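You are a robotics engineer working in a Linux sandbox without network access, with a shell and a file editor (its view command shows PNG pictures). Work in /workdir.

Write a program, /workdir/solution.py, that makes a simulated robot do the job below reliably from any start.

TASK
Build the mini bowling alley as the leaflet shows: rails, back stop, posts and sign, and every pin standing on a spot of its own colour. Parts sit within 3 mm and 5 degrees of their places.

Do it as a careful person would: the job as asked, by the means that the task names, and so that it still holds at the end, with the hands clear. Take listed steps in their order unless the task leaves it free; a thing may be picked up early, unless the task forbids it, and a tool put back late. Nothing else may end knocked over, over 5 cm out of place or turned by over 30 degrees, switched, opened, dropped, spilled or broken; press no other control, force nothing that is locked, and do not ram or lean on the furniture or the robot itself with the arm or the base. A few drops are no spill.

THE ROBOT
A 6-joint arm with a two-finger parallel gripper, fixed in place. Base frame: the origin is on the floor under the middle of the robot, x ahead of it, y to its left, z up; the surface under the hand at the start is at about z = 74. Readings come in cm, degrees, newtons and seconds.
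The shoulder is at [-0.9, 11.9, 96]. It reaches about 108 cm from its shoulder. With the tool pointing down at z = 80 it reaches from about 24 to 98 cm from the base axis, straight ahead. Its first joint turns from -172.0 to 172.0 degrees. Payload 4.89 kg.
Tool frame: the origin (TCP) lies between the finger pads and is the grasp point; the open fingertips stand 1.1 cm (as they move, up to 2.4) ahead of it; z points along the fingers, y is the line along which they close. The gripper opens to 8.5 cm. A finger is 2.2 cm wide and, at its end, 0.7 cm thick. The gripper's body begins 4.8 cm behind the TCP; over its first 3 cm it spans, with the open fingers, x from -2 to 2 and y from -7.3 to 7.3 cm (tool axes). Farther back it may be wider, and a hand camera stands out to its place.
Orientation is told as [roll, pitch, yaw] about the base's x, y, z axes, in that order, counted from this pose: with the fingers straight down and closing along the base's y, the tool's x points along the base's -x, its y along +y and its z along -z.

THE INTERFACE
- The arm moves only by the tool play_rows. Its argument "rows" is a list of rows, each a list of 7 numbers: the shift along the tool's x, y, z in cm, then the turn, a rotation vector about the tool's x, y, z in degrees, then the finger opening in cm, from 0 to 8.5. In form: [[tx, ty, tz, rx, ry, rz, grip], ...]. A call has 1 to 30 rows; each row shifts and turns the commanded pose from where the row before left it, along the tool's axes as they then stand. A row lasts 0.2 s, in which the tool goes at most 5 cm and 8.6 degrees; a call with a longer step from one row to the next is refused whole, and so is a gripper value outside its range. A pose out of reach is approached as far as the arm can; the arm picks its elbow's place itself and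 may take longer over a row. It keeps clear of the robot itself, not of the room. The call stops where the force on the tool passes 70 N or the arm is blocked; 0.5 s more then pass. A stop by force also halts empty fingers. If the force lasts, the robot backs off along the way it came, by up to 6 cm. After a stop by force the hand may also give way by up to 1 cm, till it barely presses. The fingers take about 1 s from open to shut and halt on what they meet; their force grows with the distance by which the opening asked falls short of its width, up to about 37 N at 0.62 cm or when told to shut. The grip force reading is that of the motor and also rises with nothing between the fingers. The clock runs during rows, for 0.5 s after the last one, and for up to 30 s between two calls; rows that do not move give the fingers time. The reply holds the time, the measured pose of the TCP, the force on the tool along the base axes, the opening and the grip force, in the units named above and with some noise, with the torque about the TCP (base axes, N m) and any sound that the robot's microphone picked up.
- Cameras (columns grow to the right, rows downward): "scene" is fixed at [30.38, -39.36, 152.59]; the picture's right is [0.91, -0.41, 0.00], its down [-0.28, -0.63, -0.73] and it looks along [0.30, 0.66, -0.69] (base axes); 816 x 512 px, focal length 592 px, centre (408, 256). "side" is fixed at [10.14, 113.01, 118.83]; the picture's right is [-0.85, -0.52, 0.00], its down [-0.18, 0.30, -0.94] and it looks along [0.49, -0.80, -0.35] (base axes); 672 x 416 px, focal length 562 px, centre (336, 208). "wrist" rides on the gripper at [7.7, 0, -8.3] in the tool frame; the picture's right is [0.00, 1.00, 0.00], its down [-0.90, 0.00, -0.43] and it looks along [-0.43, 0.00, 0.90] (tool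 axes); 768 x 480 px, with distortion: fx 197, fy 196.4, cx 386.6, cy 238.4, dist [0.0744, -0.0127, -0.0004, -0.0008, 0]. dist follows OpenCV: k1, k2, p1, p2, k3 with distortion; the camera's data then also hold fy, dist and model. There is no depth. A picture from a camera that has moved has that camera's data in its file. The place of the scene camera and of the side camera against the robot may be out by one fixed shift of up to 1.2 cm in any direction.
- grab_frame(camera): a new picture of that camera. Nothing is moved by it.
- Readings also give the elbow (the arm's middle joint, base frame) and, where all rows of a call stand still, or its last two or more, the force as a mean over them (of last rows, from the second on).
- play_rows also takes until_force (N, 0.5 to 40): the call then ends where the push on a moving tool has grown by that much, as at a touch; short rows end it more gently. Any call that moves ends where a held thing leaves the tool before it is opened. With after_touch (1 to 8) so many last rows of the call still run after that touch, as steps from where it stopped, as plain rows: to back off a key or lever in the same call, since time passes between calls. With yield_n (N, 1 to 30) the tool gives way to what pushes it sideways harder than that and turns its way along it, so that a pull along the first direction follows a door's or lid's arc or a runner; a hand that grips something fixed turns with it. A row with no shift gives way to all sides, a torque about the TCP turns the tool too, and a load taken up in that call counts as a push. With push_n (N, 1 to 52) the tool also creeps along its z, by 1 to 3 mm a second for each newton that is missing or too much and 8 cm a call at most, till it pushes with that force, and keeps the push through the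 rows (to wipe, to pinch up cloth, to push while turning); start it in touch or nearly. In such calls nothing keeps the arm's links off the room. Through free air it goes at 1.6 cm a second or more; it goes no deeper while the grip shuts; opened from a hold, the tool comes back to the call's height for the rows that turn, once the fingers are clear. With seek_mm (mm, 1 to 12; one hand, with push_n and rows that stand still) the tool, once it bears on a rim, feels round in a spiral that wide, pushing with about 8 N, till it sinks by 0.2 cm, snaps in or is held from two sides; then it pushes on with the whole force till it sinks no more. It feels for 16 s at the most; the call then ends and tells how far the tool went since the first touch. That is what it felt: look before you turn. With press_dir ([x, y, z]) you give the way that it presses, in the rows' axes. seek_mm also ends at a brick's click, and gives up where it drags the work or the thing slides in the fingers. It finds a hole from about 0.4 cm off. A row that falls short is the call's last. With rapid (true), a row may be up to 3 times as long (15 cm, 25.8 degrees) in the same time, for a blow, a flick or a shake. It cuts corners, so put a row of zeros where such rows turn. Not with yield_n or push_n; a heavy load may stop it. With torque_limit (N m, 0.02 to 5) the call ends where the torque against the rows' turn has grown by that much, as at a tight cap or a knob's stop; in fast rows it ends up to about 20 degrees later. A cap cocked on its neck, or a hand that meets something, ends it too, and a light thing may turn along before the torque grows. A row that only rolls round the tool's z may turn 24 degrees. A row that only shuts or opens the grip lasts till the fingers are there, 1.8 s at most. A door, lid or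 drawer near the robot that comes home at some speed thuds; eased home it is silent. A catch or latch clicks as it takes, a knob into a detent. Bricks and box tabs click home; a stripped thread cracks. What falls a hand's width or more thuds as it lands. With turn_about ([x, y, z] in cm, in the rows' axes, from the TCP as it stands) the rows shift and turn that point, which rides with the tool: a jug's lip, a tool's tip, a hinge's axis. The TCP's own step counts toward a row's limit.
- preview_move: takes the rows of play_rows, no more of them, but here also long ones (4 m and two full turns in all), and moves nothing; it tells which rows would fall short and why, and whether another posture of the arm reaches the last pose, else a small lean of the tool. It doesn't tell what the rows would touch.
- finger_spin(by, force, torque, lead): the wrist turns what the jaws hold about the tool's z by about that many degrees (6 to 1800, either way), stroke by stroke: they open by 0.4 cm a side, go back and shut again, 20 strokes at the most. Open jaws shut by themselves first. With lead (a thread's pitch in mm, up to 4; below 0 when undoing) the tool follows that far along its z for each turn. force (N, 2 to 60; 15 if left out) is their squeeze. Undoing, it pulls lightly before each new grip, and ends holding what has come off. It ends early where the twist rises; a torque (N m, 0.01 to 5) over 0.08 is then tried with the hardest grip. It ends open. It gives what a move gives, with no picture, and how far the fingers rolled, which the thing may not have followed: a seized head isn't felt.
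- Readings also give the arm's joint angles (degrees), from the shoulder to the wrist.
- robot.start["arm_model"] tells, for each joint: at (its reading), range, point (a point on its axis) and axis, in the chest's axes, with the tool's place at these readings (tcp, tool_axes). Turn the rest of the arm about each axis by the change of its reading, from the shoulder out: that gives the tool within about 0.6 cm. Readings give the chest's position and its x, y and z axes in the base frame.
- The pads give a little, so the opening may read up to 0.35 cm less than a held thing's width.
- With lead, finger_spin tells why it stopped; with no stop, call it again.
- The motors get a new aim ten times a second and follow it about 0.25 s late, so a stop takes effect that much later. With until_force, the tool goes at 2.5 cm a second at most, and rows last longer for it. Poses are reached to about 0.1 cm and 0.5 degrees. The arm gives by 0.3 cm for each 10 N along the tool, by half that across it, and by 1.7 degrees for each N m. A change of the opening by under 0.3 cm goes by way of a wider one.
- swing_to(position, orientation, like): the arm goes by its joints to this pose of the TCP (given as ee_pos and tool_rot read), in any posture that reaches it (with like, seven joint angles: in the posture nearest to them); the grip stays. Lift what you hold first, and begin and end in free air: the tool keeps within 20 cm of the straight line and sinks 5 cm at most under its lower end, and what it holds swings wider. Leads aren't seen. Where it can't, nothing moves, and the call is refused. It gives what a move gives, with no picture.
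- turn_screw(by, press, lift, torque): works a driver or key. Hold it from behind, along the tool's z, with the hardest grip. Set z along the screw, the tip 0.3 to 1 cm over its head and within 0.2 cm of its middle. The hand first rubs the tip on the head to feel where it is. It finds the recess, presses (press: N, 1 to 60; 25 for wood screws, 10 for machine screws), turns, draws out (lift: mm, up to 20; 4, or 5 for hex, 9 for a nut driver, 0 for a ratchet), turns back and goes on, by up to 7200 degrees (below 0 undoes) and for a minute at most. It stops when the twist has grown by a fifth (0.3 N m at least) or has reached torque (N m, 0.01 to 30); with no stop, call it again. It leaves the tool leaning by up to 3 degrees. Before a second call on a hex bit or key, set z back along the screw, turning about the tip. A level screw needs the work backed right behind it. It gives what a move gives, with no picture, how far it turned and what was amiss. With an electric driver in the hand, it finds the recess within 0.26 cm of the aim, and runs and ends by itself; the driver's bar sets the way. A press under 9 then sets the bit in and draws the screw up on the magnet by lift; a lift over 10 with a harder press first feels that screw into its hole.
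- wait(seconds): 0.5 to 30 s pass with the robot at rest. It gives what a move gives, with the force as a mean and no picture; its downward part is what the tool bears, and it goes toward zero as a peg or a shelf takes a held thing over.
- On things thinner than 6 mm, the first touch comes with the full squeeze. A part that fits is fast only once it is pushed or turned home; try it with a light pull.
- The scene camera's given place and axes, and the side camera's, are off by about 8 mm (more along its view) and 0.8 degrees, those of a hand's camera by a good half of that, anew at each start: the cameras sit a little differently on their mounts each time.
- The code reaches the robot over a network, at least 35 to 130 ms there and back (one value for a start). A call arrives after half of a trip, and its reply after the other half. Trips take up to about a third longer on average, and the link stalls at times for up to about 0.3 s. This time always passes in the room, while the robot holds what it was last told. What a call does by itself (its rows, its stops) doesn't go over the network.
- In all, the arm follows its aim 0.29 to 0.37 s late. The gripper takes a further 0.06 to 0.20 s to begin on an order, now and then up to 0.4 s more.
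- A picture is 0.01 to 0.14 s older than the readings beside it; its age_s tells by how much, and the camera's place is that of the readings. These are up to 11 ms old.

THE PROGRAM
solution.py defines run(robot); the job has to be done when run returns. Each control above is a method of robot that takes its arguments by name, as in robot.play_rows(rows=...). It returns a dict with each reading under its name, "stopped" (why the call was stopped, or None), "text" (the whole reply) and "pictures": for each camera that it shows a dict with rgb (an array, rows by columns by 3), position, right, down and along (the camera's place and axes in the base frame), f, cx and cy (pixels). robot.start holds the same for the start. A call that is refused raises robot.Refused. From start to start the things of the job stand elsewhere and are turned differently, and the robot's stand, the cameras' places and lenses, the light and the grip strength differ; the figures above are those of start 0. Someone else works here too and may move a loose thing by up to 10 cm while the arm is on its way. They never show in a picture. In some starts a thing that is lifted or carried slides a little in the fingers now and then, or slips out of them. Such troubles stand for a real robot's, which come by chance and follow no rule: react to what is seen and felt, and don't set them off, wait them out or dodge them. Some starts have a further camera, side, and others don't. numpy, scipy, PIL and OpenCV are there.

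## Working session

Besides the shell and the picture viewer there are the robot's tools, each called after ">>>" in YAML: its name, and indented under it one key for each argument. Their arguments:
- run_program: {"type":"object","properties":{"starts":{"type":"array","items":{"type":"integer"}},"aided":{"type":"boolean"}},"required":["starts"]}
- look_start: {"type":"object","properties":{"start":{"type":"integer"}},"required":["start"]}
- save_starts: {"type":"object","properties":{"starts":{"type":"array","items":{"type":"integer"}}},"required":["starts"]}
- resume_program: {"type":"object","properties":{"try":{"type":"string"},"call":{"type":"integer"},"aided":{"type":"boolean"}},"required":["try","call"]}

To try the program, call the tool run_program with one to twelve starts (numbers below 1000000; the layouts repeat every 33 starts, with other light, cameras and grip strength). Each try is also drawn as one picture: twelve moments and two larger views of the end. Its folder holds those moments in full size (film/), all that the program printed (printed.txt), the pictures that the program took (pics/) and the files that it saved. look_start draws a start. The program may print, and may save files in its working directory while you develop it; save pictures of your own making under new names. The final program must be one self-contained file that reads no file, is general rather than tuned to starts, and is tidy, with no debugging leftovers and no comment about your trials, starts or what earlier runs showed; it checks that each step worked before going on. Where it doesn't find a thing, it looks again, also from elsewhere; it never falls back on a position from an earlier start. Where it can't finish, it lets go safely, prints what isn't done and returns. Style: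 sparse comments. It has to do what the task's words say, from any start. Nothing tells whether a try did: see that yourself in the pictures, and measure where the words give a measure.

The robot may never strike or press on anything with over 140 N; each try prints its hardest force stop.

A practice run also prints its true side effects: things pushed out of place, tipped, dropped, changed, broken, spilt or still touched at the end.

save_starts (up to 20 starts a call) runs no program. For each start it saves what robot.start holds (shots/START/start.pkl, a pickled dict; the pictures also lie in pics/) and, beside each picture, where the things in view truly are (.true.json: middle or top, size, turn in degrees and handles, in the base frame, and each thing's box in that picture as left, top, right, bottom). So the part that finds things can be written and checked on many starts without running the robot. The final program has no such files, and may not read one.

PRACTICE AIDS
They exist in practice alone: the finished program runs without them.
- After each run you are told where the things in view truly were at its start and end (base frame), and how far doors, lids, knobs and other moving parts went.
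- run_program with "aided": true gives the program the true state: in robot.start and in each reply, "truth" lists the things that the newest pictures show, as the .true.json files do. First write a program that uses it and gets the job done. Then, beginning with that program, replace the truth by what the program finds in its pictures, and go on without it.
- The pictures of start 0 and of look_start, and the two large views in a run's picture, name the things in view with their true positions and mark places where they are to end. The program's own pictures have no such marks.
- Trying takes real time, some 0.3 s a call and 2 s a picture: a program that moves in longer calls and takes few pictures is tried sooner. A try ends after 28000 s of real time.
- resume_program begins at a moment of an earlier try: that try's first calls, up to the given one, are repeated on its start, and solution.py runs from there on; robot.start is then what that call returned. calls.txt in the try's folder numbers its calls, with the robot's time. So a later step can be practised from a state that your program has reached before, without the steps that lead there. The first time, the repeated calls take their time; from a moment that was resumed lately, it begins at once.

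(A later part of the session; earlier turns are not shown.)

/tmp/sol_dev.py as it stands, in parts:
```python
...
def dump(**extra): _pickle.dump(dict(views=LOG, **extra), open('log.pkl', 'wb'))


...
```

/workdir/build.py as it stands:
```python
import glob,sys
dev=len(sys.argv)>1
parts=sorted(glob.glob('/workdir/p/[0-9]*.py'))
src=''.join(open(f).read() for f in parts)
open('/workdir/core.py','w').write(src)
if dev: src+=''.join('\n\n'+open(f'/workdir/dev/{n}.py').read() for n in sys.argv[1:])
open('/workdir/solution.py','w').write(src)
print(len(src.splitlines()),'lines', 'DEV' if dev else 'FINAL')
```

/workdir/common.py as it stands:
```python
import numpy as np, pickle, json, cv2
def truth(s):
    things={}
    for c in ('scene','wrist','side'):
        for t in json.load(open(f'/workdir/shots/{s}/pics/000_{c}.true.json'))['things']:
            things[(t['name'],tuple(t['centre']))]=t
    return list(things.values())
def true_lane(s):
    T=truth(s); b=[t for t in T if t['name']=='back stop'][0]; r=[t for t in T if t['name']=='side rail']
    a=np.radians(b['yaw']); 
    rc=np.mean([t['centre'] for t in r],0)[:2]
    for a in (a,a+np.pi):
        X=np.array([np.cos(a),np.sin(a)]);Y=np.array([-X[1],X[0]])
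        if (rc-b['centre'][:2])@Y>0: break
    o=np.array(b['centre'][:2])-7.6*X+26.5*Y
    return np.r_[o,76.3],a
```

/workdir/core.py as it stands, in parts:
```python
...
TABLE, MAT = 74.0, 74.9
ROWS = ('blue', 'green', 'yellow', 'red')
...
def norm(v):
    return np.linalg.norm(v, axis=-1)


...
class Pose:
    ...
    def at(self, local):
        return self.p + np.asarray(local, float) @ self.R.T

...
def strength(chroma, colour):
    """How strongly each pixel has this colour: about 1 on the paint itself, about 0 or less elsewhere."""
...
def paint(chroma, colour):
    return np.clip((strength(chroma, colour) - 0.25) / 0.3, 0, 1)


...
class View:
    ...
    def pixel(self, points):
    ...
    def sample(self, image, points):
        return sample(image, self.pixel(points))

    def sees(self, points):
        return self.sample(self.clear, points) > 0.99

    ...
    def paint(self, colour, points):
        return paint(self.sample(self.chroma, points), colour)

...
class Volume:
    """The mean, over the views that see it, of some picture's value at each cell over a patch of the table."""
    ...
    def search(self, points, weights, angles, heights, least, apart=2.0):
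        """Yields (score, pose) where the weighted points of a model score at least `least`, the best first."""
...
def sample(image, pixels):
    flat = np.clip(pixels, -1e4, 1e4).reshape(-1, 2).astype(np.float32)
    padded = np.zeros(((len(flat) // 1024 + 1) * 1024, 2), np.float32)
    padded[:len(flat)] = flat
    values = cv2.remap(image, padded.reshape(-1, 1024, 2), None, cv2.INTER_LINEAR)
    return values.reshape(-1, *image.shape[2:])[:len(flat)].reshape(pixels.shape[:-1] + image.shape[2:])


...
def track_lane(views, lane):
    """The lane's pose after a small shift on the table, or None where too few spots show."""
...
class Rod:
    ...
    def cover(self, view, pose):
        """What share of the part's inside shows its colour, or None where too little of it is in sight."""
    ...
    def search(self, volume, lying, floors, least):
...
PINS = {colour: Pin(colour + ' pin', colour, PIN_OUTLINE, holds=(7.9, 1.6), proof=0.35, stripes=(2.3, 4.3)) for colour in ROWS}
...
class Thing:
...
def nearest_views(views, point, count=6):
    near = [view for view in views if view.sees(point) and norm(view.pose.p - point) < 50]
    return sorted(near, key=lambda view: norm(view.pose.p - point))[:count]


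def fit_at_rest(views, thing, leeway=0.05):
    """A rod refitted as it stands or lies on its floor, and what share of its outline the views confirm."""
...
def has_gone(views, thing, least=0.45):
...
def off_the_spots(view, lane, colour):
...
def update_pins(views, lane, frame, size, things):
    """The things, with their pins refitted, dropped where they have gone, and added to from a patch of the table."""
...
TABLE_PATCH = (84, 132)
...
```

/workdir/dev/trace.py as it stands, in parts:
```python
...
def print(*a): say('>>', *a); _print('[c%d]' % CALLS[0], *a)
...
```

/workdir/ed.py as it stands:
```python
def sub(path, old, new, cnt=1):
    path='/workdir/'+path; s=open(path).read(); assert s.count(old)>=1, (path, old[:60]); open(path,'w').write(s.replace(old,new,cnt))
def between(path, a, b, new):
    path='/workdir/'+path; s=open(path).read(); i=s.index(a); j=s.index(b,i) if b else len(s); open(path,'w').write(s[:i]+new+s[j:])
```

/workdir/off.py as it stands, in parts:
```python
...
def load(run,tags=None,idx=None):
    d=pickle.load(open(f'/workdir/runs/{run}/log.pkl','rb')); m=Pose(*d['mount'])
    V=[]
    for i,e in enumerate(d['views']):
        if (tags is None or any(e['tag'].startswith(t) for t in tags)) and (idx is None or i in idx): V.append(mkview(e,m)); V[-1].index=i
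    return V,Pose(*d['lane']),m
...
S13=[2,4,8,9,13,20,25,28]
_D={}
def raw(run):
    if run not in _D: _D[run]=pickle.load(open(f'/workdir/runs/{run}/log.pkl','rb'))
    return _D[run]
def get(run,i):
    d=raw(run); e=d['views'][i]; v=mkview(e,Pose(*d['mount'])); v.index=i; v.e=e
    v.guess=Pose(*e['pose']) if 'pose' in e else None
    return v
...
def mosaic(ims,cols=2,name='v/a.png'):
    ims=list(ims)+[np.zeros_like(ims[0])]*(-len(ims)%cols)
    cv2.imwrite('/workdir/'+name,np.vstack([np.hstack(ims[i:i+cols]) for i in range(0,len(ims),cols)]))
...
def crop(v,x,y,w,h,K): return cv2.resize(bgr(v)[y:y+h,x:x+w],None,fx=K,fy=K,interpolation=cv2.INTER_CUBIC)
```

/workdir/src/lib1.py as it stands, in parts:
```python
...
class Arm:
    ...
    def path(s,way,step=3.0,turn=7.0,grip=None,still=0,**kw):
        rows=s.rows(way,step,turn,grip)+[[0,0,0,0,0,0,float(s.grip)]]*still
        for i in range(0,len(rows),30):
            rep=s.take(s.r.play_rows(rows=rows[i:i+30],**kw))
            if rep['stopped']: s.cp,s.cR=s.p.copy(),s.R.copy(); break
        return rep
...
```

```bash
cd /workdir; for r in 2 35 10; do echo == $r; grep -n -E "panel|lane moved|>>|seek|sign" runs/024_start$r/trace.txt | cut -c1-170 | tail -n +7; done
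```

```text
== 2
24:[265 c133 p52] panel back stop True [ -0.03 -16.87  -0.01] yaw 0.0 e[ 0.05 -0.17  0.02] t0.3/0 dyaw 0.1
35:[323 c181 p67] panel sign True [ -6.31 -44.84  -1.06] yaw 63.8 e[-0.01  0.03 -0.03] t89.7/90 dyaw -0.1
36:[323 c181 p67] take sign [ -6.31 -44.84  -1.06] tilt 90 open 6.9 e[-0.01  0.03 -0.03] t89.7/90 dyaw -0.1
37:[336 c189 p69] load sign d [-0.02 -0.   -0.02] [ 0.88 -0.02 -0.5 ] at [ -0.02 -19.91  16.41] e[-0.01  0.03 -0.02] t0.8/1 dyaw -0.7
39:[344 c193 p70] load sign d [-0.01  0.02 -0.01] [ 0.25 -0.01  0.23] at [ -0.09 -19.99   9.44] e[0.01 0.03 0.01] t0.3/0 dyaw 0.1
40:[356 c201 p72] panel sign True [  0.   -19.94   9.45] yaw -179.3 e[0.01 0.06 0.02] t0.3/0 dyaw 0.8
64:[599 c368 p116] panel rail True [ 9.93  2.64 -2.16] yaw 90.0 e[ 0.1   2.11 -1.2 ] t4.9/0 dyaw 0.1
65:[619 c380 p122] panel rail True [-9.69  1.92 -1.37] yaw 90.0 e[ 0.09  0.94 -0.4 ] t3.2/0 dyaw 0.1
66:[625 c384 p124] panel back stop True [ -0.08 -16.81  -0.06] yaw 0.1 e[ 0.03 -0.11 -0.04] t0.2/0 dyaw 0.1
67:[630 c388 p126] panel sign True [ -0.   -19.91   9.42] yaw -179.4 e[ 0.    0.09 -0.  ] t0.1/0 dyaw 0.6
69:[653 c404 p134] panel rail True [-9.67  2.58 -1.67] yaw 90.0 e[ 0.11  1.92 -0.7 ] t2.9/0 dyaw 0.1
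70:[653 c404 p134] >> rail: it cannot be lifted from under the back stop
73:[728 c466 p164] panel rail True [-9.7   2.05 -1.48] yaw 90.0 e[ 0.08  1.03 -0.51] t3.9/0 dyaw 0.1
74:[728 c466 p164] >> rail: it cannot be lifted from under the back stop
77:[821 c536 p198] panel rail False [-9.67  0.4  -0.72] yaw 90.1 e[ 0.11 -0.41  0.25] t0.0/0 dyaw 0.1
78:[821 c536 p198] >> rail: it does not show where it was
81:[890 c594 p226] panel rail True [-9.67  2.52 -1.98] yaw 90.0 e[ 0.11  1.94 -1.02] t4.4/0 dyaw 0.1
82:[890 c594 p226] >> rail: it cannot be lifted from under the back stop
84:[890 c594 p226] >> ABORT troubles
85:[893 c594 p226] >> errors r0.09 r0.07 b0.11 p0.02 p0.02 s0.02 b0.06 b0.13 b0.14 b0.10 g0.09 g0.23 g0.08 y0.12 y0.20 r0.03
== 35
22:[258 c128 p51] panel back stop True [  0.1  -16.78  -0.06] yaw 0.2 e[ 0.07 -0.07 -0.05] t0.1/0 dyaw 0.2
37:[328 c187 p67] panel sign True [ -6.26 -44.87  -1.15] yaw 63.8 e[-0.02  0.02 -0.15] t90.0/90 dyaw -0.2
38:[329 c187 p67] take sign [ -6.26 -44.87  -1.15] tilt 90 open 6.9 e[-0.02  0.02 -0.15] t90.0/90 dyaw -0.2
39:[344 c195 p69] load sign None at [ -0.02 -19.96  16.54] e[-0.04  0.13 -0.01] t0.2/1 dyaw -0.1
41:[352 c199 p70] load sign None at [  0.03 -19.97   9.49] e[0.   0.13 0.05] t0.0/1 dyaw -0.1
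42:[366 c208 p73] panel sign True [  0.01 -19.83   9.41] yaw 179.8 e[-0.02  0.07 -0.03] t0.3/0 dyaw -0.2
61:[545 c328 p101] >> pin: not found
65:[611 c386 p129] >> pin: not found
69:[683 c447 p158] >> pin: things are not as last seen
76:[726 c480 p168] panel rail True [-9.68  2.32 -1.29] yaw 90.0 e[ 0.1   1.57 -0.33] t0.7/0 dyaw -0.0
77:[739 c488 p172] panel rail True [ 9.93  2.04 -1.44] yaw 89.9 e[ 0.11  0.96 -0.48] t3.4/0 dyaw -0.1
78:[745 c492 p174] panel back stop True [  0.01 -16.85  -0.05] yaw 0.1 e[-0.   -0.14 -0.04] t0.0/0 dyaw 0.1
79:[750 c496 p176] panel sign True [ -0.04 -19.96   9.44] yaw -179.5 e[-0.07 -0.05 -0.01] t0.1/0 dyaw 0.5
81:[791 c520 p188] panel rail True [-9.69  1.66 -1.42] yaw 90.0 e[ 0.09  0.69 -0.47] t3.3/0 dyaw -0.0
85:[819 c538 p194] panel rail True [-9.72  2.   -1.74] yaw 90.7 e[ 0.06  1.99 -0.78] t3.4/0 dyaw -0.3
86:[819 c538 p194] >> rail: it cannot be lifted from under the back stop
88:[819 c538 p194] >> ABORT troubles
89:[822 c538 p194] >> errors r0.54 r0.24 b0.47 p0.55 p0.38 s0.46 b0.59 b0.63 b0.55 b0.33 g0.52 g0.42 g0.42 y0.52 y0.33 r0.52
== 10
18:[228 c103 p44] lane moved [-0.16 -0.06  0.  ] -0.24
20:[239 c110 p46] panel rail True [ 9.95  0.86 -0.92] yaw 89.9 e[ 0.06  0.03 -0.  ] t0.0/0 dyaw -0.4
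21:[247 c114 p48] panel back stop True [  8.3  -26.46  -1.1 ] yaw 0.4 e[ 0.03 -0.08 -0.03] t0.1/0 dyaw 0.1
25:[267 c126 p51] lane moved [0.04 0.03 0.  ] 0.14
27:[275 c133 p53] panel back stop True [  0.02 -16.82  -0.04] yaw 0.2 e[ 0.   -0.06 -0.07] t0.0/0 dyaw -0.0
38:[337 c180 p67] panel sign True [  7.51 -32.9   -1.39] yaw 14.4 e[ 0.01 -0.07  0.03] t0.4/0 dyaw 0.2
39:[337 c180 p67] take sign [  7.51 -32.9   -1.39] tilt 0 open 2.0 e[ 0.01 -0.07  0.03] t0.4/0 dyaw 0.2
40:[348 c187 p69] load sign d [-0. -0.  0.] [0. 0. 0.] at [ -0.02 -19.97  16.33] e[ 0.06 -0.01 -0.05] t0.2/1 dyaw -0.2
42:[354 c191 p70] load sign d [0. 0. 0.] [ 0. -0. -0.] at [  0.09 -20.06   9.47] e[ 0.04  0.01 -0.11] t0.4/0 dyaw -0.2
43:[363 c198 p72] panel sign True [  0.01 -19.98   9.48] yaw 0.2 e[ 0.07 -0.02  0.  ] t0.0/0 dyaw -0.1
70:[614 c370 p119] panel rail True [ 9.93  2.72 -1.74] yaw 89.9 e[ 0.08  2.06 -0.82] t4.1/0 dyaw -0.3
71:[642 c386 p127] panel rail True [-9.65  2.58 -2.04] yaw 89.9 e[ 0.1   2.02 -1.13] t4.5/0 dyaw -0.3
72:[648 c390 p129] panel back stop True [  0.02 -16.82  -0.05] yaw 0.3 e[-0.   -0.06 -0.08] t0.0/0 dyaw 0.1
73:[653 c394 p131] panel sign True [  0.01 -19.98   9.49] yaw 0.0 e[-0.03 -0.02  0.  ] t0.2/0 dyaw -0.2
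75:[699 c422 p145] panel rail False [-9.65  2.58 -2.04] yaw 89.9 e[ 0.1   2.02 -1.13] t4.5/0 dyaw -0.3
76:[699 c422 p145] >> rail: it does not show where it was
79:[787 c492 p179] panel rail True [-9.68  2.16 -1.54] yaw 89.9 e[ 0.07  1.13 -0.63] t4.3/0 dyaw -0.3
80:[788 c492 p179] >> rail: it cannot be lifted from under the back stop
83:[862 c552 p208] panel rail True [-9.68  2.09 -2.69] yaw 89.9 e[ 0.07  1.32 -1.77] t0.5/0 dyaw -0.3
84:[862 c552 p208] >> rail: it cannot be lifted from under the back stop
87:[928 c608 p235] panel rail True [-9.68  1.02 -1.04] yaw 89.9 e[ 0.07  0.23 -0.13] t0.1/0 dyaw -0.3
91:[954 c626 p241] panel rail True [-9.74  2.06 -2.79] yaw 90.0 e[ 0.11  1.28 -1.87] t1.4/0 dyaw -0.2
92:[954 c626 p241] >> rail: it cannot be lifted from under the back stop
94:[954 c626 p241] >> ABORT troubles
95:[957 c626 p241] >> errors r0.07 r0.16 b0.04 p0.05 p0.08 s0.06 b0.12 b0.20 b0.18 b0.08 g0.10 g0.20 g0.05 y0.09 y0.08 r0.10
```

```bash
cd /workdir && sed -n '1,75p' runs/024_start35/trace.txt | cut -c1-200
```

```text
[138 c59 p29] stock bl bl bl bl gr gr gr ye re ra ra ba po po siL
[138 c59 p29] lane [57.38 26.01 76.31] 0.00
[156 c63 p31] panel rail True [14.51  0.19 -1.18] yaw 90.1 e[ 0.09  0.2  -0.02] t0.1/0 dyaw 0.1
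[156 c63 p31] take rail [14.51  0.19 -1.18] tilt 0 open 2.0 e[ 0.09  0.2  -0.02] t0.1/0 dyaw 0.1
[168 c70 p33] load rail d [-0.15 -0.   -0.91] [0.  2.1 0. ] at [-9.73  0.61  2.13] e[ 0.05  0.13 -0.12] t2.2/2 dyaw -0.2
[171 c73 p33] lower short 0.62 F [0.2 0.9 0. ] stopped in r
[172 c74 p34] load rail d [-0.02  0.   -0.03] [ 0.    0.23 -0.  ] at [-9.78  0.73 -0.34] e[-0.    0.16 -0.18] t0.5/0 dyaw -0.1
[177 c75 p34] seek [-0.06  0.09 -0.75] stopped in row 5: it sank and bears again, or is held from two sides; the commanded pose is now the measured one
[179 c76 p35] load rail d [-0.08 -0.   -0.13] [0.   0.98 0.  ] at [-9.82  0.79 -1.17] e[ 0.04  0.15 -0.22] t1.0/0 dyaw -0.0
[190 c83 p37] panel rail True [-9.67  0.71 -0.96] yaw 90.0 e[ 0.11  0.   -0.01] t0.2/0 dyaw -0.0
[197 c87 p39] panel rail True [18.73 -0.05 -1.22] yaw 90.0 e[ 0.11 -0.06 -0.06] t0.3/0 dyaw -0.0
[197 c87 p39] take rail [18.73 -0.05 -1.22] tilt 0 open 2.0 e[ 0.11 -0.06 -0.06] t0.3/0 dyaw -0.0
[206 c94 p41] load rail d [0. 0. 0.] [-0.  0.  0.] at [9.74 0.86 3.  ] e[-0.07 -0.05 -0.14] t0.4/0 dyaw -0.1
[211 c97 p41] lower short -0.17 F [-0.1 -0.8  0.6] stopped in r
[213 c98 p42] load rail d [0.02 0.   0.03] [ 0.   -0.23  0.  ] at [ 9.86  0.77 -1.02] e[ 0.03 -0.05 -0.06] t0.4/0 dyaw 0.0
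[222 c105 p44] panel rail True [ 9.93  0.83 -0.98] yaw 90.0 e[ 0.11  0.02 -0.03] t0.4/0 dyaw -0.0
[229 c109 p46] panel back stop True [  7.6  -26.62  -1.2 ] yaw 0.1 e[-0.02 -0.11 -0.09] t0.0/0 dyaw 0.1
[229 c109 p46] take back stop [  7.6  -26.62  -1.2 ] tilt 0 open 2.0 e[-0.02 -0.11 -0.09] t0.0/0 dyaw 0.1
[242 c116 p48] load back stop d [-0. -0.  0.] [-0.  0.  0.] at [  0.03 -16.72   8.29] e[ 0.01 -0.01 -0.1 ] t0.0/0 dyaw 0.1
[249 c120 p48] lower short -0.10 F [-2.1  0.2  9.7] 
[251 c121 p49] load back stop d [ 0. -0.  0.] [ 0.  0. -0.] at [  0.01 -16.71  -0.1 ] e[-0.01 -0.   -0.09] t0.0/0 dyaw 0.1
[258 c128 p51] panel back stop True [  0.1  -16.78  -0.06] yaw 0.2 e[ 0.07 -0.07 -0.05] t0.1/0 dyaw 0.2
[264 c134 p54] post e[-0.02  0.06 -0.12] t0.3/0
[269 c140 p57] post e[ 0.    0.07 -0.09] t0.2/0
[272 c142 p58] take post [  8.57 -38.47  -1.58] tilt 0 open 2.8 e[-0.02  0.06 -0.12] t0.3/0
[280 c149 p60] load post d [ 0.01 -0.05  0.  ] [-0.1  -0.01 -0.  ] at [ -6.83 -20.09   7.93] e[ 0.1   0.04 -0.11] t0.5/0
[284 c151 p60] lower short -0.60 F [-0.6  0.4 -0.3] 
[287 c153 p60] lower short -0.18 F [-0.1  0.3  1.1] stopped in r
[291 c157 p61] take post [  2.61 -38.42  -1.55] tilt 0 open 2.8 e[ 0.    0.07 -0.09] t0.2/0
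[300 c164 p63] load post d [0.23 0.   0.  ] [ 0.13 -0.65  0.  ] at [  6.97 -19.68   8.  ] e[-0.02  0.24 -0.14] t0.8/0
[303 c166 p63] lower short 0.63 F [-0.3  0.   0.9] stopped in r
[306 c169 p63] lower short 0.62 F [0.1 0.2 1. ] stopped in r
[310 c172 p63] lower short 0.63 F [-0.3  0.6  1.7] stopped in r
[313 c175 p64] load post d [-0.37 -0.02  0.  ] [-0.07  1.7  -0.  ] at [  6.96 -20.32   7.99] e[ 0.04  0.05 -0.15] t1.3/0
[317 c177 p64] lower short -0.52 F [ 0.5 -0.  -0.1] 
[320 c179 p64] lower short -0.16 F [-0.6 -0.5  9.5] 
[328 c187 p67] panel sign True [ -6.26 -44.87  -1.15] yaw 63.8 e[-0.02  0.02 -0.15] t90.0/90 dyaw -0.2
[329 c187 p67] take sign [ -6.26 -44.87  -1.15] tilt 90 open 6.9 e[-0.02  0.02 -0.15] t90.0/90 dyaw -0.2
[344 c195 p69] load sign None at [ -0.02 -19.96  16.54] e[-0.04  0.13 -0.01] t0.2/1 dyaw -0.1
[350 c198 p69] lower short 0.04 F [0.7 0.7 1.7] stopped in r
[352 c199 p70] load sign None at [  0.03 -19.97   9.49] e[0.   0.13 0.05] t0.0/1 dyaw -0.1
[366 c208 p73] panel sign True [  0.01 -19.83   9.41] yaw 179.8 e[-0.02  0.07 -0.03] t0.3/0 dyaw -0.2
[374 c212 p75] take blue pin [-2.51 32.2  -1.41] tilt 0 open 3.6 e[-0.03  0.1   0.05] t0.0/0
[387 c220 p76] lower short 0.00 F [-0.  -0.3  0.3] stopped in r
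[395 c225 p78] take blue pin [15.55 38.12 -1.41] tilt 15 open 3.6 e[-0.07  0.13  0.05] t0.0/0
[411 c234 p79] lower short 0.23 F [ 0.3 -0.3  0.5] stopped in r
[418 c239 p81] take blue pin [ 6.27 28.12 -1.41] tilt 0 open 3.6 e[0.05 0.13 0.05] t0.0/0
[431 c247 p82] lower short -0.01 F [ 0.5 -0.  -0.1] stopped in r
[437 c252 p84] take blue pin [-9.73 25.49 -1.41] tilt 0 open 3.6 e[0.05 0.1  0.05] t0.0/0
[448 c260 p85] lower short 0.01 F [-0.1  0.1  0.1] stopped in r
[455 c265 p87] take green pin [13.65 27.68 -1.41] tilt 0 open 3.6 e[0.03 0.09 0.05] t0.0/0
[467 c273 p88] lower short 0.01 F [ 0.3 -0.3  0.5] stopped in r
[473 c278 p90] take green pin [-9.89 32.4  -1.5 ] tilt 0 open 3.6 e[ 0.02  0.04 -0.05] t0.7/0
[486 c286 p91] lower short -0.10 F [-0.  -0.7 -0.2] stopped in r
[491 c291 p93] take green pin [-7.12 38.76 -1.5 ] tilt 0 open 3.6 e[-0.01  0.08 -0.04] t0.5/0
[505 c299 p94] lower short -0.09 F [ 0.5  1.  -0.5] stopped in r
[511 c304 p96] take yellow pin [27.45 30.35 -2.23] tilt 15 open 3.6 e[-0.12  0.03  0.13] t0.7/0
[524 c312 p97] lower short 0.10 F [ 0.4 -0.3 -0.4] stopped in r
[530 c317 p99] take red pin [ 3.73 34.83 -1.41] tilt 0 open 3.6 e[0.01 0.13 0.05] t0.0/0
[543 c325 p100] lower short -0.01 F [ 0.6 -0.3  0.2] stopped in r
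[545 c328 p101] >> pin: not found
[545 c328 p101] let_go
[557 c338 p105] pins b*(0.16,-0.05) b*(-0.11,-0.16) b*(0.01,-0.03) b*(-0.04,0.04) g*(-0.02,0.02) g*(0.01,0.03) g*(-0.09,0.10) y*(-0.07,-0.03) r*(-0.02,-0.13)
[611 c386 p129] stock bl* bl* bl* bl* gr* gr* gr* ye* re* ra* ra* ba* po* po* si*
[611 c386 p129] >> pin: not found
[611 c386 p129] let_go
[624 c397 p133] pins b*(0.16,-0.00) b*(-0.09,-0.12) b*(0.02,-0.07) b*(-0.03,0.04) g*(-0.02,-0.01) g*(0.00,0.01) g*(-0.11,0.09) y*(-0.07,-0.04) r*(-0.04,-0.11)
[677 c445 p157] stock bl* bl* bl* bl* gr* gr* gr* ye* re* ra* ra* ba* po* po* si* ye
[683 c447 p158] >> pin: things are not as last seen
[683 c447 p158] let_go
[693 c457 p162] pins b*(0.15,-0.04) b(-2.37,-13.06) b*(0.02,-0.09) b*(-0.03,-0.00) g*(-0.03,-0.03) g*(0.01,-0.02) g*(-0.11,0.03) y*(-0.09,-0.09) r*(-0.07,-0.17) y(-18.25,36.83)
[696 c459 p163] take yellow pin [-18.25  36.83  -2.24] tilt 0 open 3.6 e[0.03 0.01 0.11] t0.4/0
[707 c467 p164] lower short 0.08 F [-0.2  0.2  0.6] stopped in r
[710 c469 p164] lower short 0.07 F [-0.3  0.5  0.6] stopped in r
[713 c471 p164] lower short 0.08 F [-0.3  0.3  0.1] stopped in r
```

```bash
cd /workdir && sed -n '75,90p' runs/024_start35/trace.txt | cut -c1-220; cat > t38.py <<'E'
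from off import *
run='024_start35'
d=raw(run)
for i in range(162,len(d['views']),2):
    T=d['views'][i]['truth'] or []
    print(i,d['views'][i]['tag'],[(t['name'][:4],t['centre'][:2]) for t in T if 'post' in t['name'] or 'back' in t['name']])
E
python t38.py; sed -n '457,500p' runs/024_start35/calls.txt | cut -c1-150
```

```text
[713 c471 p164] lower short 0.08 F [-0.3  0.3  0.1] stopped in r
[726 c480 p168] panel rail True [-9.68  2.32 -1.29] yaw 90.0 e[ 0.1   1.57 -0.33] t0.7/0 dyaw -0.0
[739 c488 p172] panel rail True [ 9.93  2.04 -1.44] yaw 89.9 e[ 0.11  0.96 -0.48] t3.4/0 dyaw -0.1
[745 c492 p174] panel back stop True [  0.01 -16.85  -0.05] yaw 0.1 e[-0.   -0.14 -0.04] t0.0/0 dyaw 0.1
[750 c496 p176] panel sign True [ -0.04 -19.96   9.44] yaw -179.5 e[-0.07 -0.05 -0.01] t0.1/0 dyaw 0.5
[761 c504 p180] pins b(-6.54,-12.91) b(-2.41,-13.09) b*(-0.01,-0.14) b*(-0.09,0.04) g*(-0.02,-0.02) g*(-0.07,0.00) g*(-0.12,0.08) y*(-0.10,-0.07) r*(-0.07,-0.17) y*(-0.01,0.07)
[791 c520 p188] panel rail True [-9.69  1.66 -1.42] yaw 90.0 e[ 0.09  0.69 -0.47] t3.3/0 dyaw -0.0
[791 c520 p188] take rail [-9.8   1.66 -1.42] tilt 0 open 2.0 e[-0.02  0.87 -0.46] t0.0/0 dyaw 0.0
[799 c526 p189] lower short -0.36 F [-1.2  7.5  1.4] 
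[801 c527 p190] load rail d [0.01 0.   0.01] [-0.   -0.15 -0.  ] at [-9.75  1.05 -1.23] e[ 0.03  0.84 -0.47] t0.5/0 dyaw -0.6
[819 c538 p194] panel rail True [-9.72  2.   -1.74] yaw 90.7 e[ 0.06  1.99 -0.78] t3.4/0 dyaw -0.3
[819 c538 p194] >> rail: it cannot be lifted from under the back stop
[819 c538 p194] let_go
[819 c538 p194] >> ABORT troubles
[822 c538 p194] >> errors r0.54 r0.24 b0.47 p0.55 p0.38 s0.46 b0.59 b0.63 b0.55 b0.33 g0.52 g0.42 g0.42 y0.52 y0.33 r0.52
[822 c538 p194] end
162 take_rod [('back', [57.4, 9.3]), ('dowe', [64.4, 6.0]), ('dowe', [50.4, 6.0])]
164 set_pin [('back', [57.4, 9.3]), ('dowe', [64.4, 6.0]), ('dowe', [50.4, 6.0])]
166 look_at_panel [('back', [57.4, 9.3]), ('dowe', [64.4, 6.0]), ('dowe', [50.4, 6.0])]
168 look_at_panel [('back', [57.4, 9.3]), ('dowe', [64.4, 6.0]), ('dowe', [50.4, 6.0])]
170 look_at_panel [('back', [57.4, 9.3]), ('dowe', [64.4, 6.0]), ('dowe', [50.4, 6.0])]
172 look_at_panel [('back', [57.4, 9.3]), ('dowe', [64.4, 6.0]), ('dowe', [50.4, 6.0])]
174 look_at_panel [('back', [57.4, 9.3]), ('dowe', [64.4, 6.0]), ('dowe', [50.4, 6.0])]
176 look_at_pins [('back', [57.4, 9.3]), ('dowe', [64.4, 6.0]), ('dowe', [50.4, 6.0])]
178 look_at_pins [('back', [57.4, 9.3]), ('dowe', [64.4, 6.0]), ('dowe', [50.4, 6.0])]
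180 look_at_panel [('back', [57.4, 9.3]), ('dowe', [64.4, 6.0]), ('dowe', [50.4, 6.0])]
182 look_at_panel [('back', [57.4, 9.3]), ('dowe', [64.4, 6.0]), ('dowe', [50.4, 6.0])]
184 look_at_panel [('back', [57.4, 9.3]), ('dowe', [64.4, 6.0]), ('dowe', [50.4, 6.0])]
186 look_at_panel [('back', [57.4, 9.3]), ('dowe', [64.4, 6.0]), ('dowe', [50.4, 6.0])]
188 take [('back', [57.4, 9.3]), ('dowe', [64.4, 6.0]), ('dowe', [50.4, 6.0])]
190 look_at_panel [('back', [57.5, 8.8]), ('dowe', [64.6, 5.7]), ('dowe', [50.6, 5.5])]
192 look_at_panel [('back', [57.5, 8.8]), ('dowe', [64.6, 5.7]), ('dowe', [50.6, 5.5])]
457 764.8 s grab_frame
458 768.8 s play_rows
459 768.9 s grab_frame
460 770.3 s play_rows
461 773.3 s play_rows
462 774.8 s play_rows
463 774.9 s grab_frame
464 776.9 s play_rows
465 783.3 s play_rows
466 784.5 s play_rows
467 787.9 s play_rows
468 789.0 s play_rows
469 790.9 s play_rows
470 792.1 s play_rows
471 794.0 s play_rows
472 795.4 s play_rows
473 797.2 s play_rows
474 797.3 s grab_frame
475 800.6 s play_rows
476 800.7 s grab_frame
477 802.7 s play_rows
478 802.8 s grab_frame
479 805.7 s play_rows
480 805.8 s grab_frame
481 809.3 s play_rows
482 809.4 s grab_frame
483 811.5 s play_rows
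484 811.6 s grab_frame
485 814.5 s play_rows
486 814.6 s grab_frame
487 817.7 s play_rows
488 817.8 s grab_frame
489 822.0 s play_rows
490 822.1 s grab_frame
491 824.3 s play_rows
492 824.4 s grab_frame
493 826.8 s play_rows
494 826.9 s grab_frame
495 829.1 s play_rows
496 829.2 s grab_frame
497 831.6 s play_rows
498 831.8 s grab_frame
499 833.6 s play_rows
500 833.8 s grab_frame
```

```bash
cd /workdir && cat > t39.py <<'E'
from off import *
V,lane,m=load('024_start35',['sweep'])
V=V[:24] if V[23].index<30 else [v for v in V if v.index<30]
c=np.array([39.1,62.8,78.2]); k=PINS['yellow']
near=nearest_views(V,c)
th=Thing(k,Pose(c-4.2*Z))
print([(v.index,(v.pose.p-c).round(0)) for v in near])
vol=Volume(V,lambda view: paint(view.chroma,'yellow'),lane,TABLE_PATCH,lambda view: off_the_spots(view,lane,'yellow'))
floors=[TABLE,MAT,lane.p[2]]
for ly in (False,True):
    for s,p in k.search(vol,ly,floors,0.2): print(ly,round(s,2),p.p)
print(fit_at_rest(V,th)[1],has_gone(V,th))
ims=[]
for v in near:
    x,y=v.pixel(c).astype(int); x=np.clip(x-80,0,768-160); y=np.clip(y-60,0,480-120)
    ims.append(crop(v,x,y,160,120,2.5))
for v in near:
    x,y=v.pixel(c).astype(int); x=np.clip(x-80,0,768-160); y=np.clip(y-60,0,480-120)
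    ims.append(cv2.resize(np.repeat((paint(v.chroma,'yellow')*255).astype(np.uint8)[y:y+120,x:x+160,None],3,2),None,fx=2.5,fy=2.5))
mosaic(ims,3)
E
python t39.py
```

```text
[(26, array([10., -1., 26.])), (27, array([10., 13., 26.])), (21, array([ 10., -15.,  26.])), (25, array([22., -1., 26.])), (28, array([21., 11., 26.])), (22, array([ 22., -15.,  26.]))]
False 0.76 [83.78 56.41 74.9 ]
False 0.72 [85.38 56.81 74.  ]
False 0.72 [39.78 62.01 74.  ]
False 0.4 [84.98 55.21 74.  ]
False 0.37 [86.98 56.01 74.  ]
False 0.31 [81.78 57.61 76.31]
False 0.3 [ 51.38 -23.99  74.  ]
False 0.28 [82.98 25.21 76.31]
False 0.28 [82.18 54.81 76.31]
False 0.27 [38.18 62.41 74.  ]
False 0.25 [ 55.38 -15.99  74.  ]
False 0.23 [41.38 61.61 76.31]
True 0.56 [79.78 54.15 77.79]
True 0.53 [91.77 53.75 77.79]
True 0.49 [87.63 62.4  77.79]
True 0.45 [91.86 60.13 77.79]
True 0.45 [79.38 59.06 77.79]
True 0.45 [87.63 50.01 77.79]
True 0.42 [42.43 68.8  75.48]
True 0.41 [83.12 62.8  77.79]
True 0.39 [81.52 50.01 75.48]
True 0.38 [42.43 56.41 75.48]
True 0.38 [45.86 65.33 75.48]
True 0.36 [37.92 56.01 75.48]
0.43107769423558895 False
```

View /workdir/v/a.png

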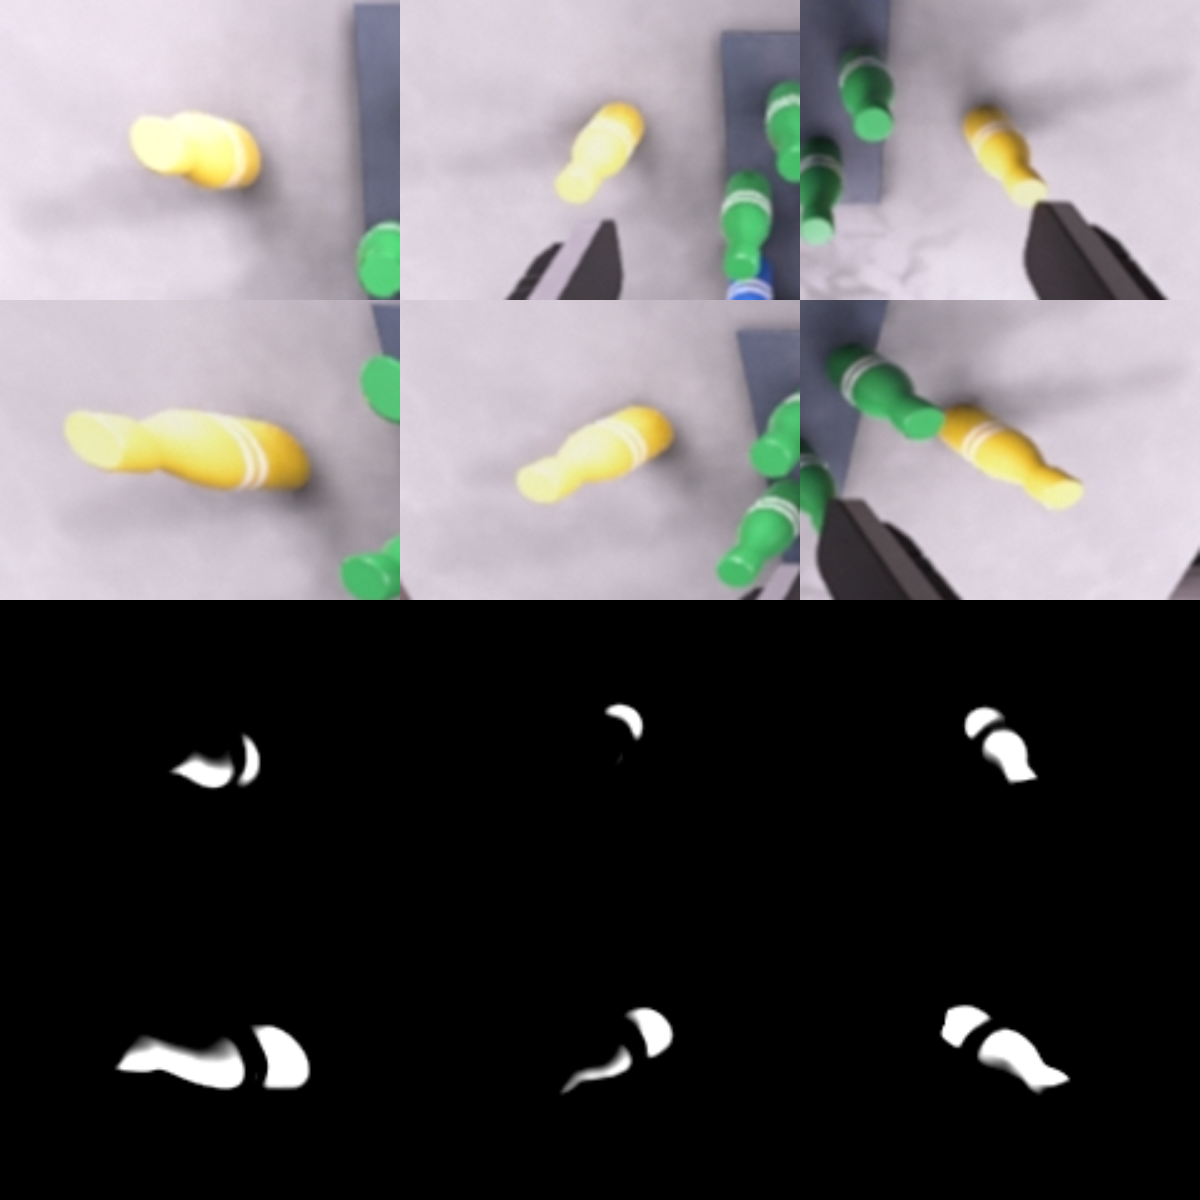

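```bash
cd /workdir && cat > t40.py <<'E'
from off import *
import off,os
runs=[os.path.basename(r) for r in sorted(glob.glob('runs/0[12]*')) if os.path.exists(r+'/log.pkl') and not r.startswith('runs/023')]
out={}
for run in runs:
    try: d=raw(run); lane=Pose(*d['lane'])
    except Exception as e: continue
    s=int(run.split('start')[1])%33; T=truth(s)
    idx=[i for i,e in enumerate(d['views'][:30]) if e['tag'] in('sweep','survey')][::2]
    rows={k:[] for k in('yellow','red','green','blue','lane','table','post')}
    for i in idx:
        v=get(run,i)
        def add(k,P):
            P=np.reshape(P,(-1,3)); P=P[v.sees(P)&(norm(P-v.pose.p)<38)]
            if len(P): rows[k].append(np.c_[v.sample(v.rgb,P),v.sample(v.chroma,P)])
        for t in T:
            if 'pin' in t['name'] and t['tilt']<45: add(t['name'].split()[0],np.array(t['centre'])+np.outer([4.2,1.2],Z))
        add('lane',lane.at([(x,y,0) for x in(-7,7) for y in(0,5,10,20)]))
        add('table',lane.at([(-16,y,-2.3) for y in(-20,-10,0,10)]))
    out[run]={k:np.concatenate(r) for k,r in rows.items() if r}
    o=out[run]
    def br(k):
        if k not in o: return ''
        a=o[k]; a=a[np.argsort(a[:,:3].sum(1))[int(len(a)*.9)]]
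        return '%s %d %d %d %.2f %.2f'%(k[0],*a)
    print(run,' | '.join(br(k) for k in('yellow','lane','table')),'| min strength',[round(float(np.percentile(strength(o[k][:,3:],k),5)),2) for k in ROWS if k in o])
    off._D.clear()
pickle.dump(out,open('v/cols.pkl','wb'))
E
python t40.py
```

```text
013_start13 y 255 217 102 0.10 -0.79 | l 214 167 131 0.16 -0.28 | t 162 153 161 -0.03 0.00 | min strength [0.48, 0.71, 0.51, 1.07]
013_start2 y 255 238 87 0.05 -1.06 | l 221 183 150 0.12 -0.26 | t 170 170 183 -0.06 0.00 | min strength [0.34, 0.4, 0.87, 0.94]
013_start20 y 254 250 128 -0.07 -0.68 | l 255 214 161 0.12 -0.29 | t 197 188 189 -0.00 -0.01 | min strength [0.38, 0.61, 0.42, 0.68]
013_start25 y 240 233 157 0.08 -0.52 | l 213 191 169 0.11 -0.26 | t 164 174 201 -0.05 0.00 | min strength [0.13, 0.42, 0.35, 0.48]
013_start28 y 240 237 141 -0.04 -0.57 | l 238 193 151 0.11 -0.29 | t 187 178 188 -0.04 0.00 | min strength [0.41, 0.51, 0.3, 0.32]
013_start4 y 255 221 85 0.14 -1.04 | l 203 170 144 0.17 -0.27 | t 155 158 176 -0.02 -0.01 | min strength [0.65, 0.35, 0.91, 0.46]
013_start8 y 255 255 174 -0.02 -0.49 | l 251 212 190 0.12 -0.23 | t 201 196 222 -0.03 0.00 | min strength [0.3, 0.41, 0.26, 0.55]
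013_start9 y 229 222 129 0.00 -0.62 | l 226 191 163 0.12 -0.25 | t 166 163 178 -0.00 -0.00 | min strength [0.45, 0.45, 0.58, 0.83]
014_start0 y 244 207 96 0.11 -0.79 | l 216 176 143 0.13 -0.25 | t 159 151 157 -0.03 -0.01 | min strength [0.46, 0.69, 0.69, 0.75]
014_start8 y 254 254 194 -0.02 -0.38 | l 255 221 197 0.10 -0.23 | t 208 204 230 -0.02 0.00 | min strength [0.51, 0.4, 0.3, 0.46]
015_start0 y 231 205 112 0.06 -0.64 | l 218 178 150 0.15 -0.21 | t 172 163 170 -0.03 -0.01 | min strength [0.46, 0.7, 0.69, 0.74]
015_start13 y 250 207 63 0.12 -1.19 | l 209 163 128 0.18 -0.28 | t 166 156 167 0.00 0.01 | min strength [0.31, 0.64, 0.78, 1.07]
015_start25 y 235 226 122 0.08 -0.73 | l 220 198 179 0.12 -0.23 | t 168 178 205 -0.03 0.01 | min strength [0.04, 0.31, 0.52, 0.88]
015_start8 y 255 254 191 -0.02 -0.40 | l 251 220 203 0.10 -0.19 | t 202 198 223 -0.02 0.00 | min strength [0.53, 0.41, 0.32, 0.47]
016_start12 y 255 238 124 0.03 -0.68 | l 238 194 157 0.12 -0.22 | t 172 166 172 -0.02 -0.01 | min strength [0.42, 0.59, 0.39, 0.88]
016_start25 y 221 225 153 0.02 -0.51 | l 218 196 174 0.15 -0.25 | t 170 180 208 -0.05 0.00 | min strength [0.06, 0.3, 0.5, 0.88]
016_start8 y 255 255 190 -0.02 -0.40 | l 254 222 196 0.08 -0.24 | t 202 197 223 -0.02 0.00 | min strength [0.53, 0.42, 0.33, 0.47]
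016_start9 y 240 235 148 -0.02 -0.55 | l 214 182 162 0.14 -0.21 | t 157 155 169 -0.02 -0.01 | min strength [0.54, 0.61, 0.47, 0.85]
017_start25 y 221 224 151 0.02 -0.52 | l 206 186 164 0.11 -0.26 | t 161 172 199 -0.05 0.01 | min strength [0.06, 0.3, 0.5, 0.88]
017_start4 y 235 219 211 0.04 -0.13 | l 215 181 153 0.14 -0.27 | t 164 165 186 -0.01 0.01 | min strength [0.5, 0.82, 0.12, 1.0]
017_start8 y 255 255 194 -0.02 -0.38 | l 255 224 195 0.11 -0.25 | t 209 204 230 -0.02 0.00 | min strength [0.51, 0.41, 0.3, 0.44]
017_start9 y 240 236 148 -0.02 -0.55 | l 231 191 163 0.14 -0.25 | t 167 163 179 -0.03 0.00 | min strength [0.54, 0.61, 0.47, 0.84]
021_start15 y 239 239 153 -0.01 -0.54 | l 236 200 165 0.15 -0.28 | t 200 199 218 -0.00 0.00 | min strength [-0.08, 0.52, 0.12, 0.5]
021_start2 y 255 255 133 -0.01 -0.72 | l 220 181 146 0.18 -0.28 | t 171 170 184 -0.06 -0.01 | min strength [0.27, 0.14, 0.3, 0.81]
021_start31 y 255 244 149 0.02 -0.60 | l 239 195 167 0.14 -0.24 | t 175 172 193 -0.04 -0.01 | min strength [0.19, 0.39, 0.54, 0.84]
022_start17 y 249 222 118 0.09 -0.69 | l 197 161 130 0.14 -0.27 | t 150 146 157 -0.00 -0.00 | min strength [0.5, 0.16, 0.6, 0.92]
022_start20 y 254 239 145 0.01 -0.51 | l 255 222 166 0.08 -0.32 | t 184 176 176 -0.01 -0.01 | min strength [0.53, 0.43, 0.32, 0.7]
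022_start24 y 254 255 190 -0.05 -0.38 | l 250 202 174 0.16 -0.24 | t 186 178 195 -0.04 -0.00 | min strength [0.45, 0.45, 0.27, 0.99]
022_start25 y 222 225 153 0.02 -0.51 | l 217 196 174 0.14 -0.25 | t 170 181 209 -0.05 0.00 | min strength [0.05, 0.3, 0.51, 0.86]
024_start10 y 254 245 152 0.01 -0.57 | l 232 196 169 0.15 -0.24 | t 162 161 177 -0.01 -0.00 | min strength [0.53, 0.43, 0.35, 0.69]
024_start2 y 255 254 132 -0.01 -0.73 | l 213 175 139 0.13 -0.25 | t 151 149 162 -0.05 -0.00 | min strength [0.28, 0.17, 0.35, 0.89]
024_start35 y 226 225 224 -0.09 -0.06 | l 233 190 150 0.12 -0.28 | t 192 181 192 -0.00 0.01 | min strength [0.36, 0.19, -0.11, 0.98]
024_start5 y 198 168 83 0.15 -0.84 | l 234 199 179 0.15 -0.26 | t 186 189 223 -0.02 -0.00 | min strength [0.15, 0.37, 0.9, 0.44]
```

```bash
cd /workdir && cat > reg.py <<'E'
"""regression: pins found in first sweep of logged runs"""
from off import *
import off,os,sys
from multiprocessing import Pool
runs=sys.argv[1:] or ['013_start%d'%s for s in S13]+['015_start0','016_start12','017_start25','017_start8','021_start15','021_start31','022_start17','022_start20','022_start24','024_start10','024_start2','024_start35','024_start5']
def one(run):
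    d=raw(run); lane=Pose(*d['lane']); s=int(run.split('start')[1])%33; T=truth(s)
    idx=[i for i,e in enumerate(d['views'][:31]) if e['tag'] in('sweep','survey')]
    V=[get(run,i) for i in idx]; off._D.clear()
    lane=track_lane(V,lane) or lane
    th=update_pins(V,lane,lane,TABLE_PATCH,[])
    e=[];sup=[]
    for t in T:
        if 'pin' in t['name']:
            c=[(norm(x.pose.at(4.22*Z)-t['centre']),i) for i,x in enumerate(th) if x.kind.colour in t['name']]
            m,i=min(c,default=(99,0)); e.append('%s%.2f'%(t['name'][0],m) if m>.2 else '.')
            if t['name'][0]=='y' and m<1: sup.append('%.2f/%.2f'%(fit_at_rest(V,th[i])[1],np.percentile([c for c in (th[i].kind.cover(v,th[i].pose) for v in nearest_views(V,th[i].middle)) if c is not None],70)))
    return '%s %s  yellow support/cover %s'%(run,' '.join(e),' '.join(sup))
with Pool(2) as p:
    for r in p.imap(one,runs): print(r,flush=True)
E
time python reg.py > v/reg_old.txt; cat v/reg_old.txt
```

```text
013_start2 . . y0.23 . . . . . . .  yellow support/cover 0.95/0.92 0.88/0.90
013_start4 . . . . . . b0.23 . . .  yellow support/cover 0.91/0.95 0.96/0.88
013_start8 . . . . . . . . . .  yellow support/cover 0.73/1.00 0.97/0.88
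013_start9 . . . . . . . . . .  yellow support/cover 0.74/0.88 0.95/0.92
013_start13 . . . . . g0.37 . . . .  yellow support/cover 0.92/0.93 0.94/0.94
013_start20 . . . g0.25 . . . . . .  yellow support/cover 0.95/0.97 0.96/0.92
013_start25 . . . . . g0.22 . . . .  yellow support/cover 0.97/1.00 0.97/1.00
013_start28 . . . . . . . . . b0.22  yellow support/cover 0.96/1.00 0.95/0.87
015_start0 . . . . . . . . . .  yellow support/cover 0.98/0.94 0.97/1.00
016_start12 . . . . . . . . . .  yellow support/cover 0.97/0.93 0.95/0.93
017_start25 . . . . . . . . . .  yellow support/cover 0.97/1.00 0.96/1.00
017_start8 . . . . . . . . . .  yellow support/cover 0.71/0.98 0.95/0.92
021_start15 . . . . . . . . . .  yellow support/cover 0.96/0.98 0.94/0.78
021_start31 . . . . . . . . . .  yellow support/cover 0.94/0.87 0.96/0.93
022_start17 . . . . . . . . . .  yellow support/cover 0.97/0.90 0.97/0.93
022_start20 . . . . . . . . . .  yellow support/cover 0.97/1.00 0.98/1.00
022_start24 . . . . . . . . . .  yellow support/cover 0.89/0.98 0.97/1.00
024_start10 . . . . . . . . . .  yellow support/cover 0.97/0.95 0.80/0.90
024_start2 . . . . . . . . . .  yellow support/cover 0.93/0.90 0.93/0.90
024_start35 . . y46.23 . . . . . . .  yellow support/cover 0.93/0.89
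024_start5 . . . . . . . . . .  yellow support/cover 0.98/0.93 0.92/1.00
real	3m8.174s
user	5m44.570s
sys	0m16.516s
```

```bash
cd /workdir && python - <<'E'
from off import *
c=np.array([39.1,62.8,78.2])
for i in (26,27,21,25,28,22):
    v=get('024_start35',i); P=c+np.outer([4.2,1.5,0.5],Z)
    print(np.c_[v.sample(v.rgb,P),v.sample(v.chroma,P)].ravel())
from ed import sub as S
S('p/10_base.py',"return -v - 1.6 * np.abs(u - 0.1)","return 1.3 * -v - 4 * np.maximum(u + 0.15 * v, 0) - 1.6 * np.maximum(-u - 0.1, 0)")
E
python build.py log trace; time python reg.py > v/reg_new.txt; cat v/reg_new.txt
```

```text
[255.   255.   210.09  -0.06  -0.24 254.91 254.91 173.47  -0.06  -0.43 254.75 254.51 155.91  -0.06  -0.53]
[239.21 239.56 178.66  -0.06  -0.35 239.94 239.69 197.88  -0.06  -0.25 239.7  240.05 206.07  -0.06  -0.21]
[235.16 235.28 193.22  -0.07  -0.25 228.56 193.63  67.19   0.09  -1.07 234.5  207.69  81.12   0.05  -0.97]
[235.57 236.57 180.45  -0.06  -0.32 237.45 229.89 122.77  -0.03  -0.67 237.47 233.   138.94  -0.04  -0.56]
[237.52 238.42 178.02  -0.06  -0.34 238.74 237.77 174.6   -0.06  -0.36 238.79 239.79 188.55  -0.06  -0.3 ]
[242.63 242.56 173.56  -0.07  -0.39 244.06 220.03  93.4    0.03  -0.9  243.91 224.73 102.73   0.01  -0.82]
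1926 lines DEV
013_start2 . . . . . . . . . .  yellow support/cover 0.95/0.90 0.89/0.92
013_start4 . . . . . . b0.23 . . .  yellow support/cover 0.91/0.92 0.96/0.92
013_start8 . . . . . . . . . .  yellow support/cover 0.77/1.00 0.97/0.95
013_start9 . . . . . . . . . .  yellow support/cover 0.82/1.00 0.95/0.88
013_start13 . . . . . g0.37 . . . .  yellow support/cover 0.92/0.93 0.93/0.93
013_start20 . . . g0.25 . . . . . .  yellow support/cover 0.95/0.95 0.96/0.92
013_start25 . . . . . g0.22 . . . .  yellow support/cover 0.97/0.97 0.97/1.00
013_start28 . . . . . . . . . b0.22  yellow support/cover 0.95/1.00 0.95/0.95
015_start0 . . . . . . . . . .  yellow support/cover 0.98/0.94 0.97/1.00
016_start12 . . . . . . . . . .  yellow support/cover 0.97/0.93 0.96/0.93
017_start25 . . . . . . . . . .  yellow support/cover 0.97/1.00 0.96/1.00
017_start8 . y0.21 . . . . . . . .  yellow support/cover 0.76/1.00 0.95/0.98
021_start15 . . . . . . . . . .  yellow support/cover 0.96/0.98 0.94/0.93
021_start31 . . . . . . . . . .  yellow support/cover 0.94/0.85 0.96/0.93
022_start17 . . . . . . . . . .  yellow support/cover 0.97/0.90 0.97/0.92
022_start20 . . . . . . . . . .  yellow support/cover 0.97/1.00 0.98/1.00
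022_start24 . . . . . . . . . .  yellow support/cover 0.93/1.00 0.96/1.00
024_start10 . . . . . . . . . .  yellow support/cover 0.97/0.97 0.90/1.00
024_start2 . . . . . . . . . .  yellow support/cover 0.93/0.87 0.93/0.93
024_start35 . . y0.25 . . . . . . .  yellow support/cover 0.93/0.87 0.92/0.76
024_start5 . . . . . . . . . .  yellow support/cover 0.98/0.93 0.93/1.00
real	2m36.174s
user	4m43.634s
sys	0m10.200s
```

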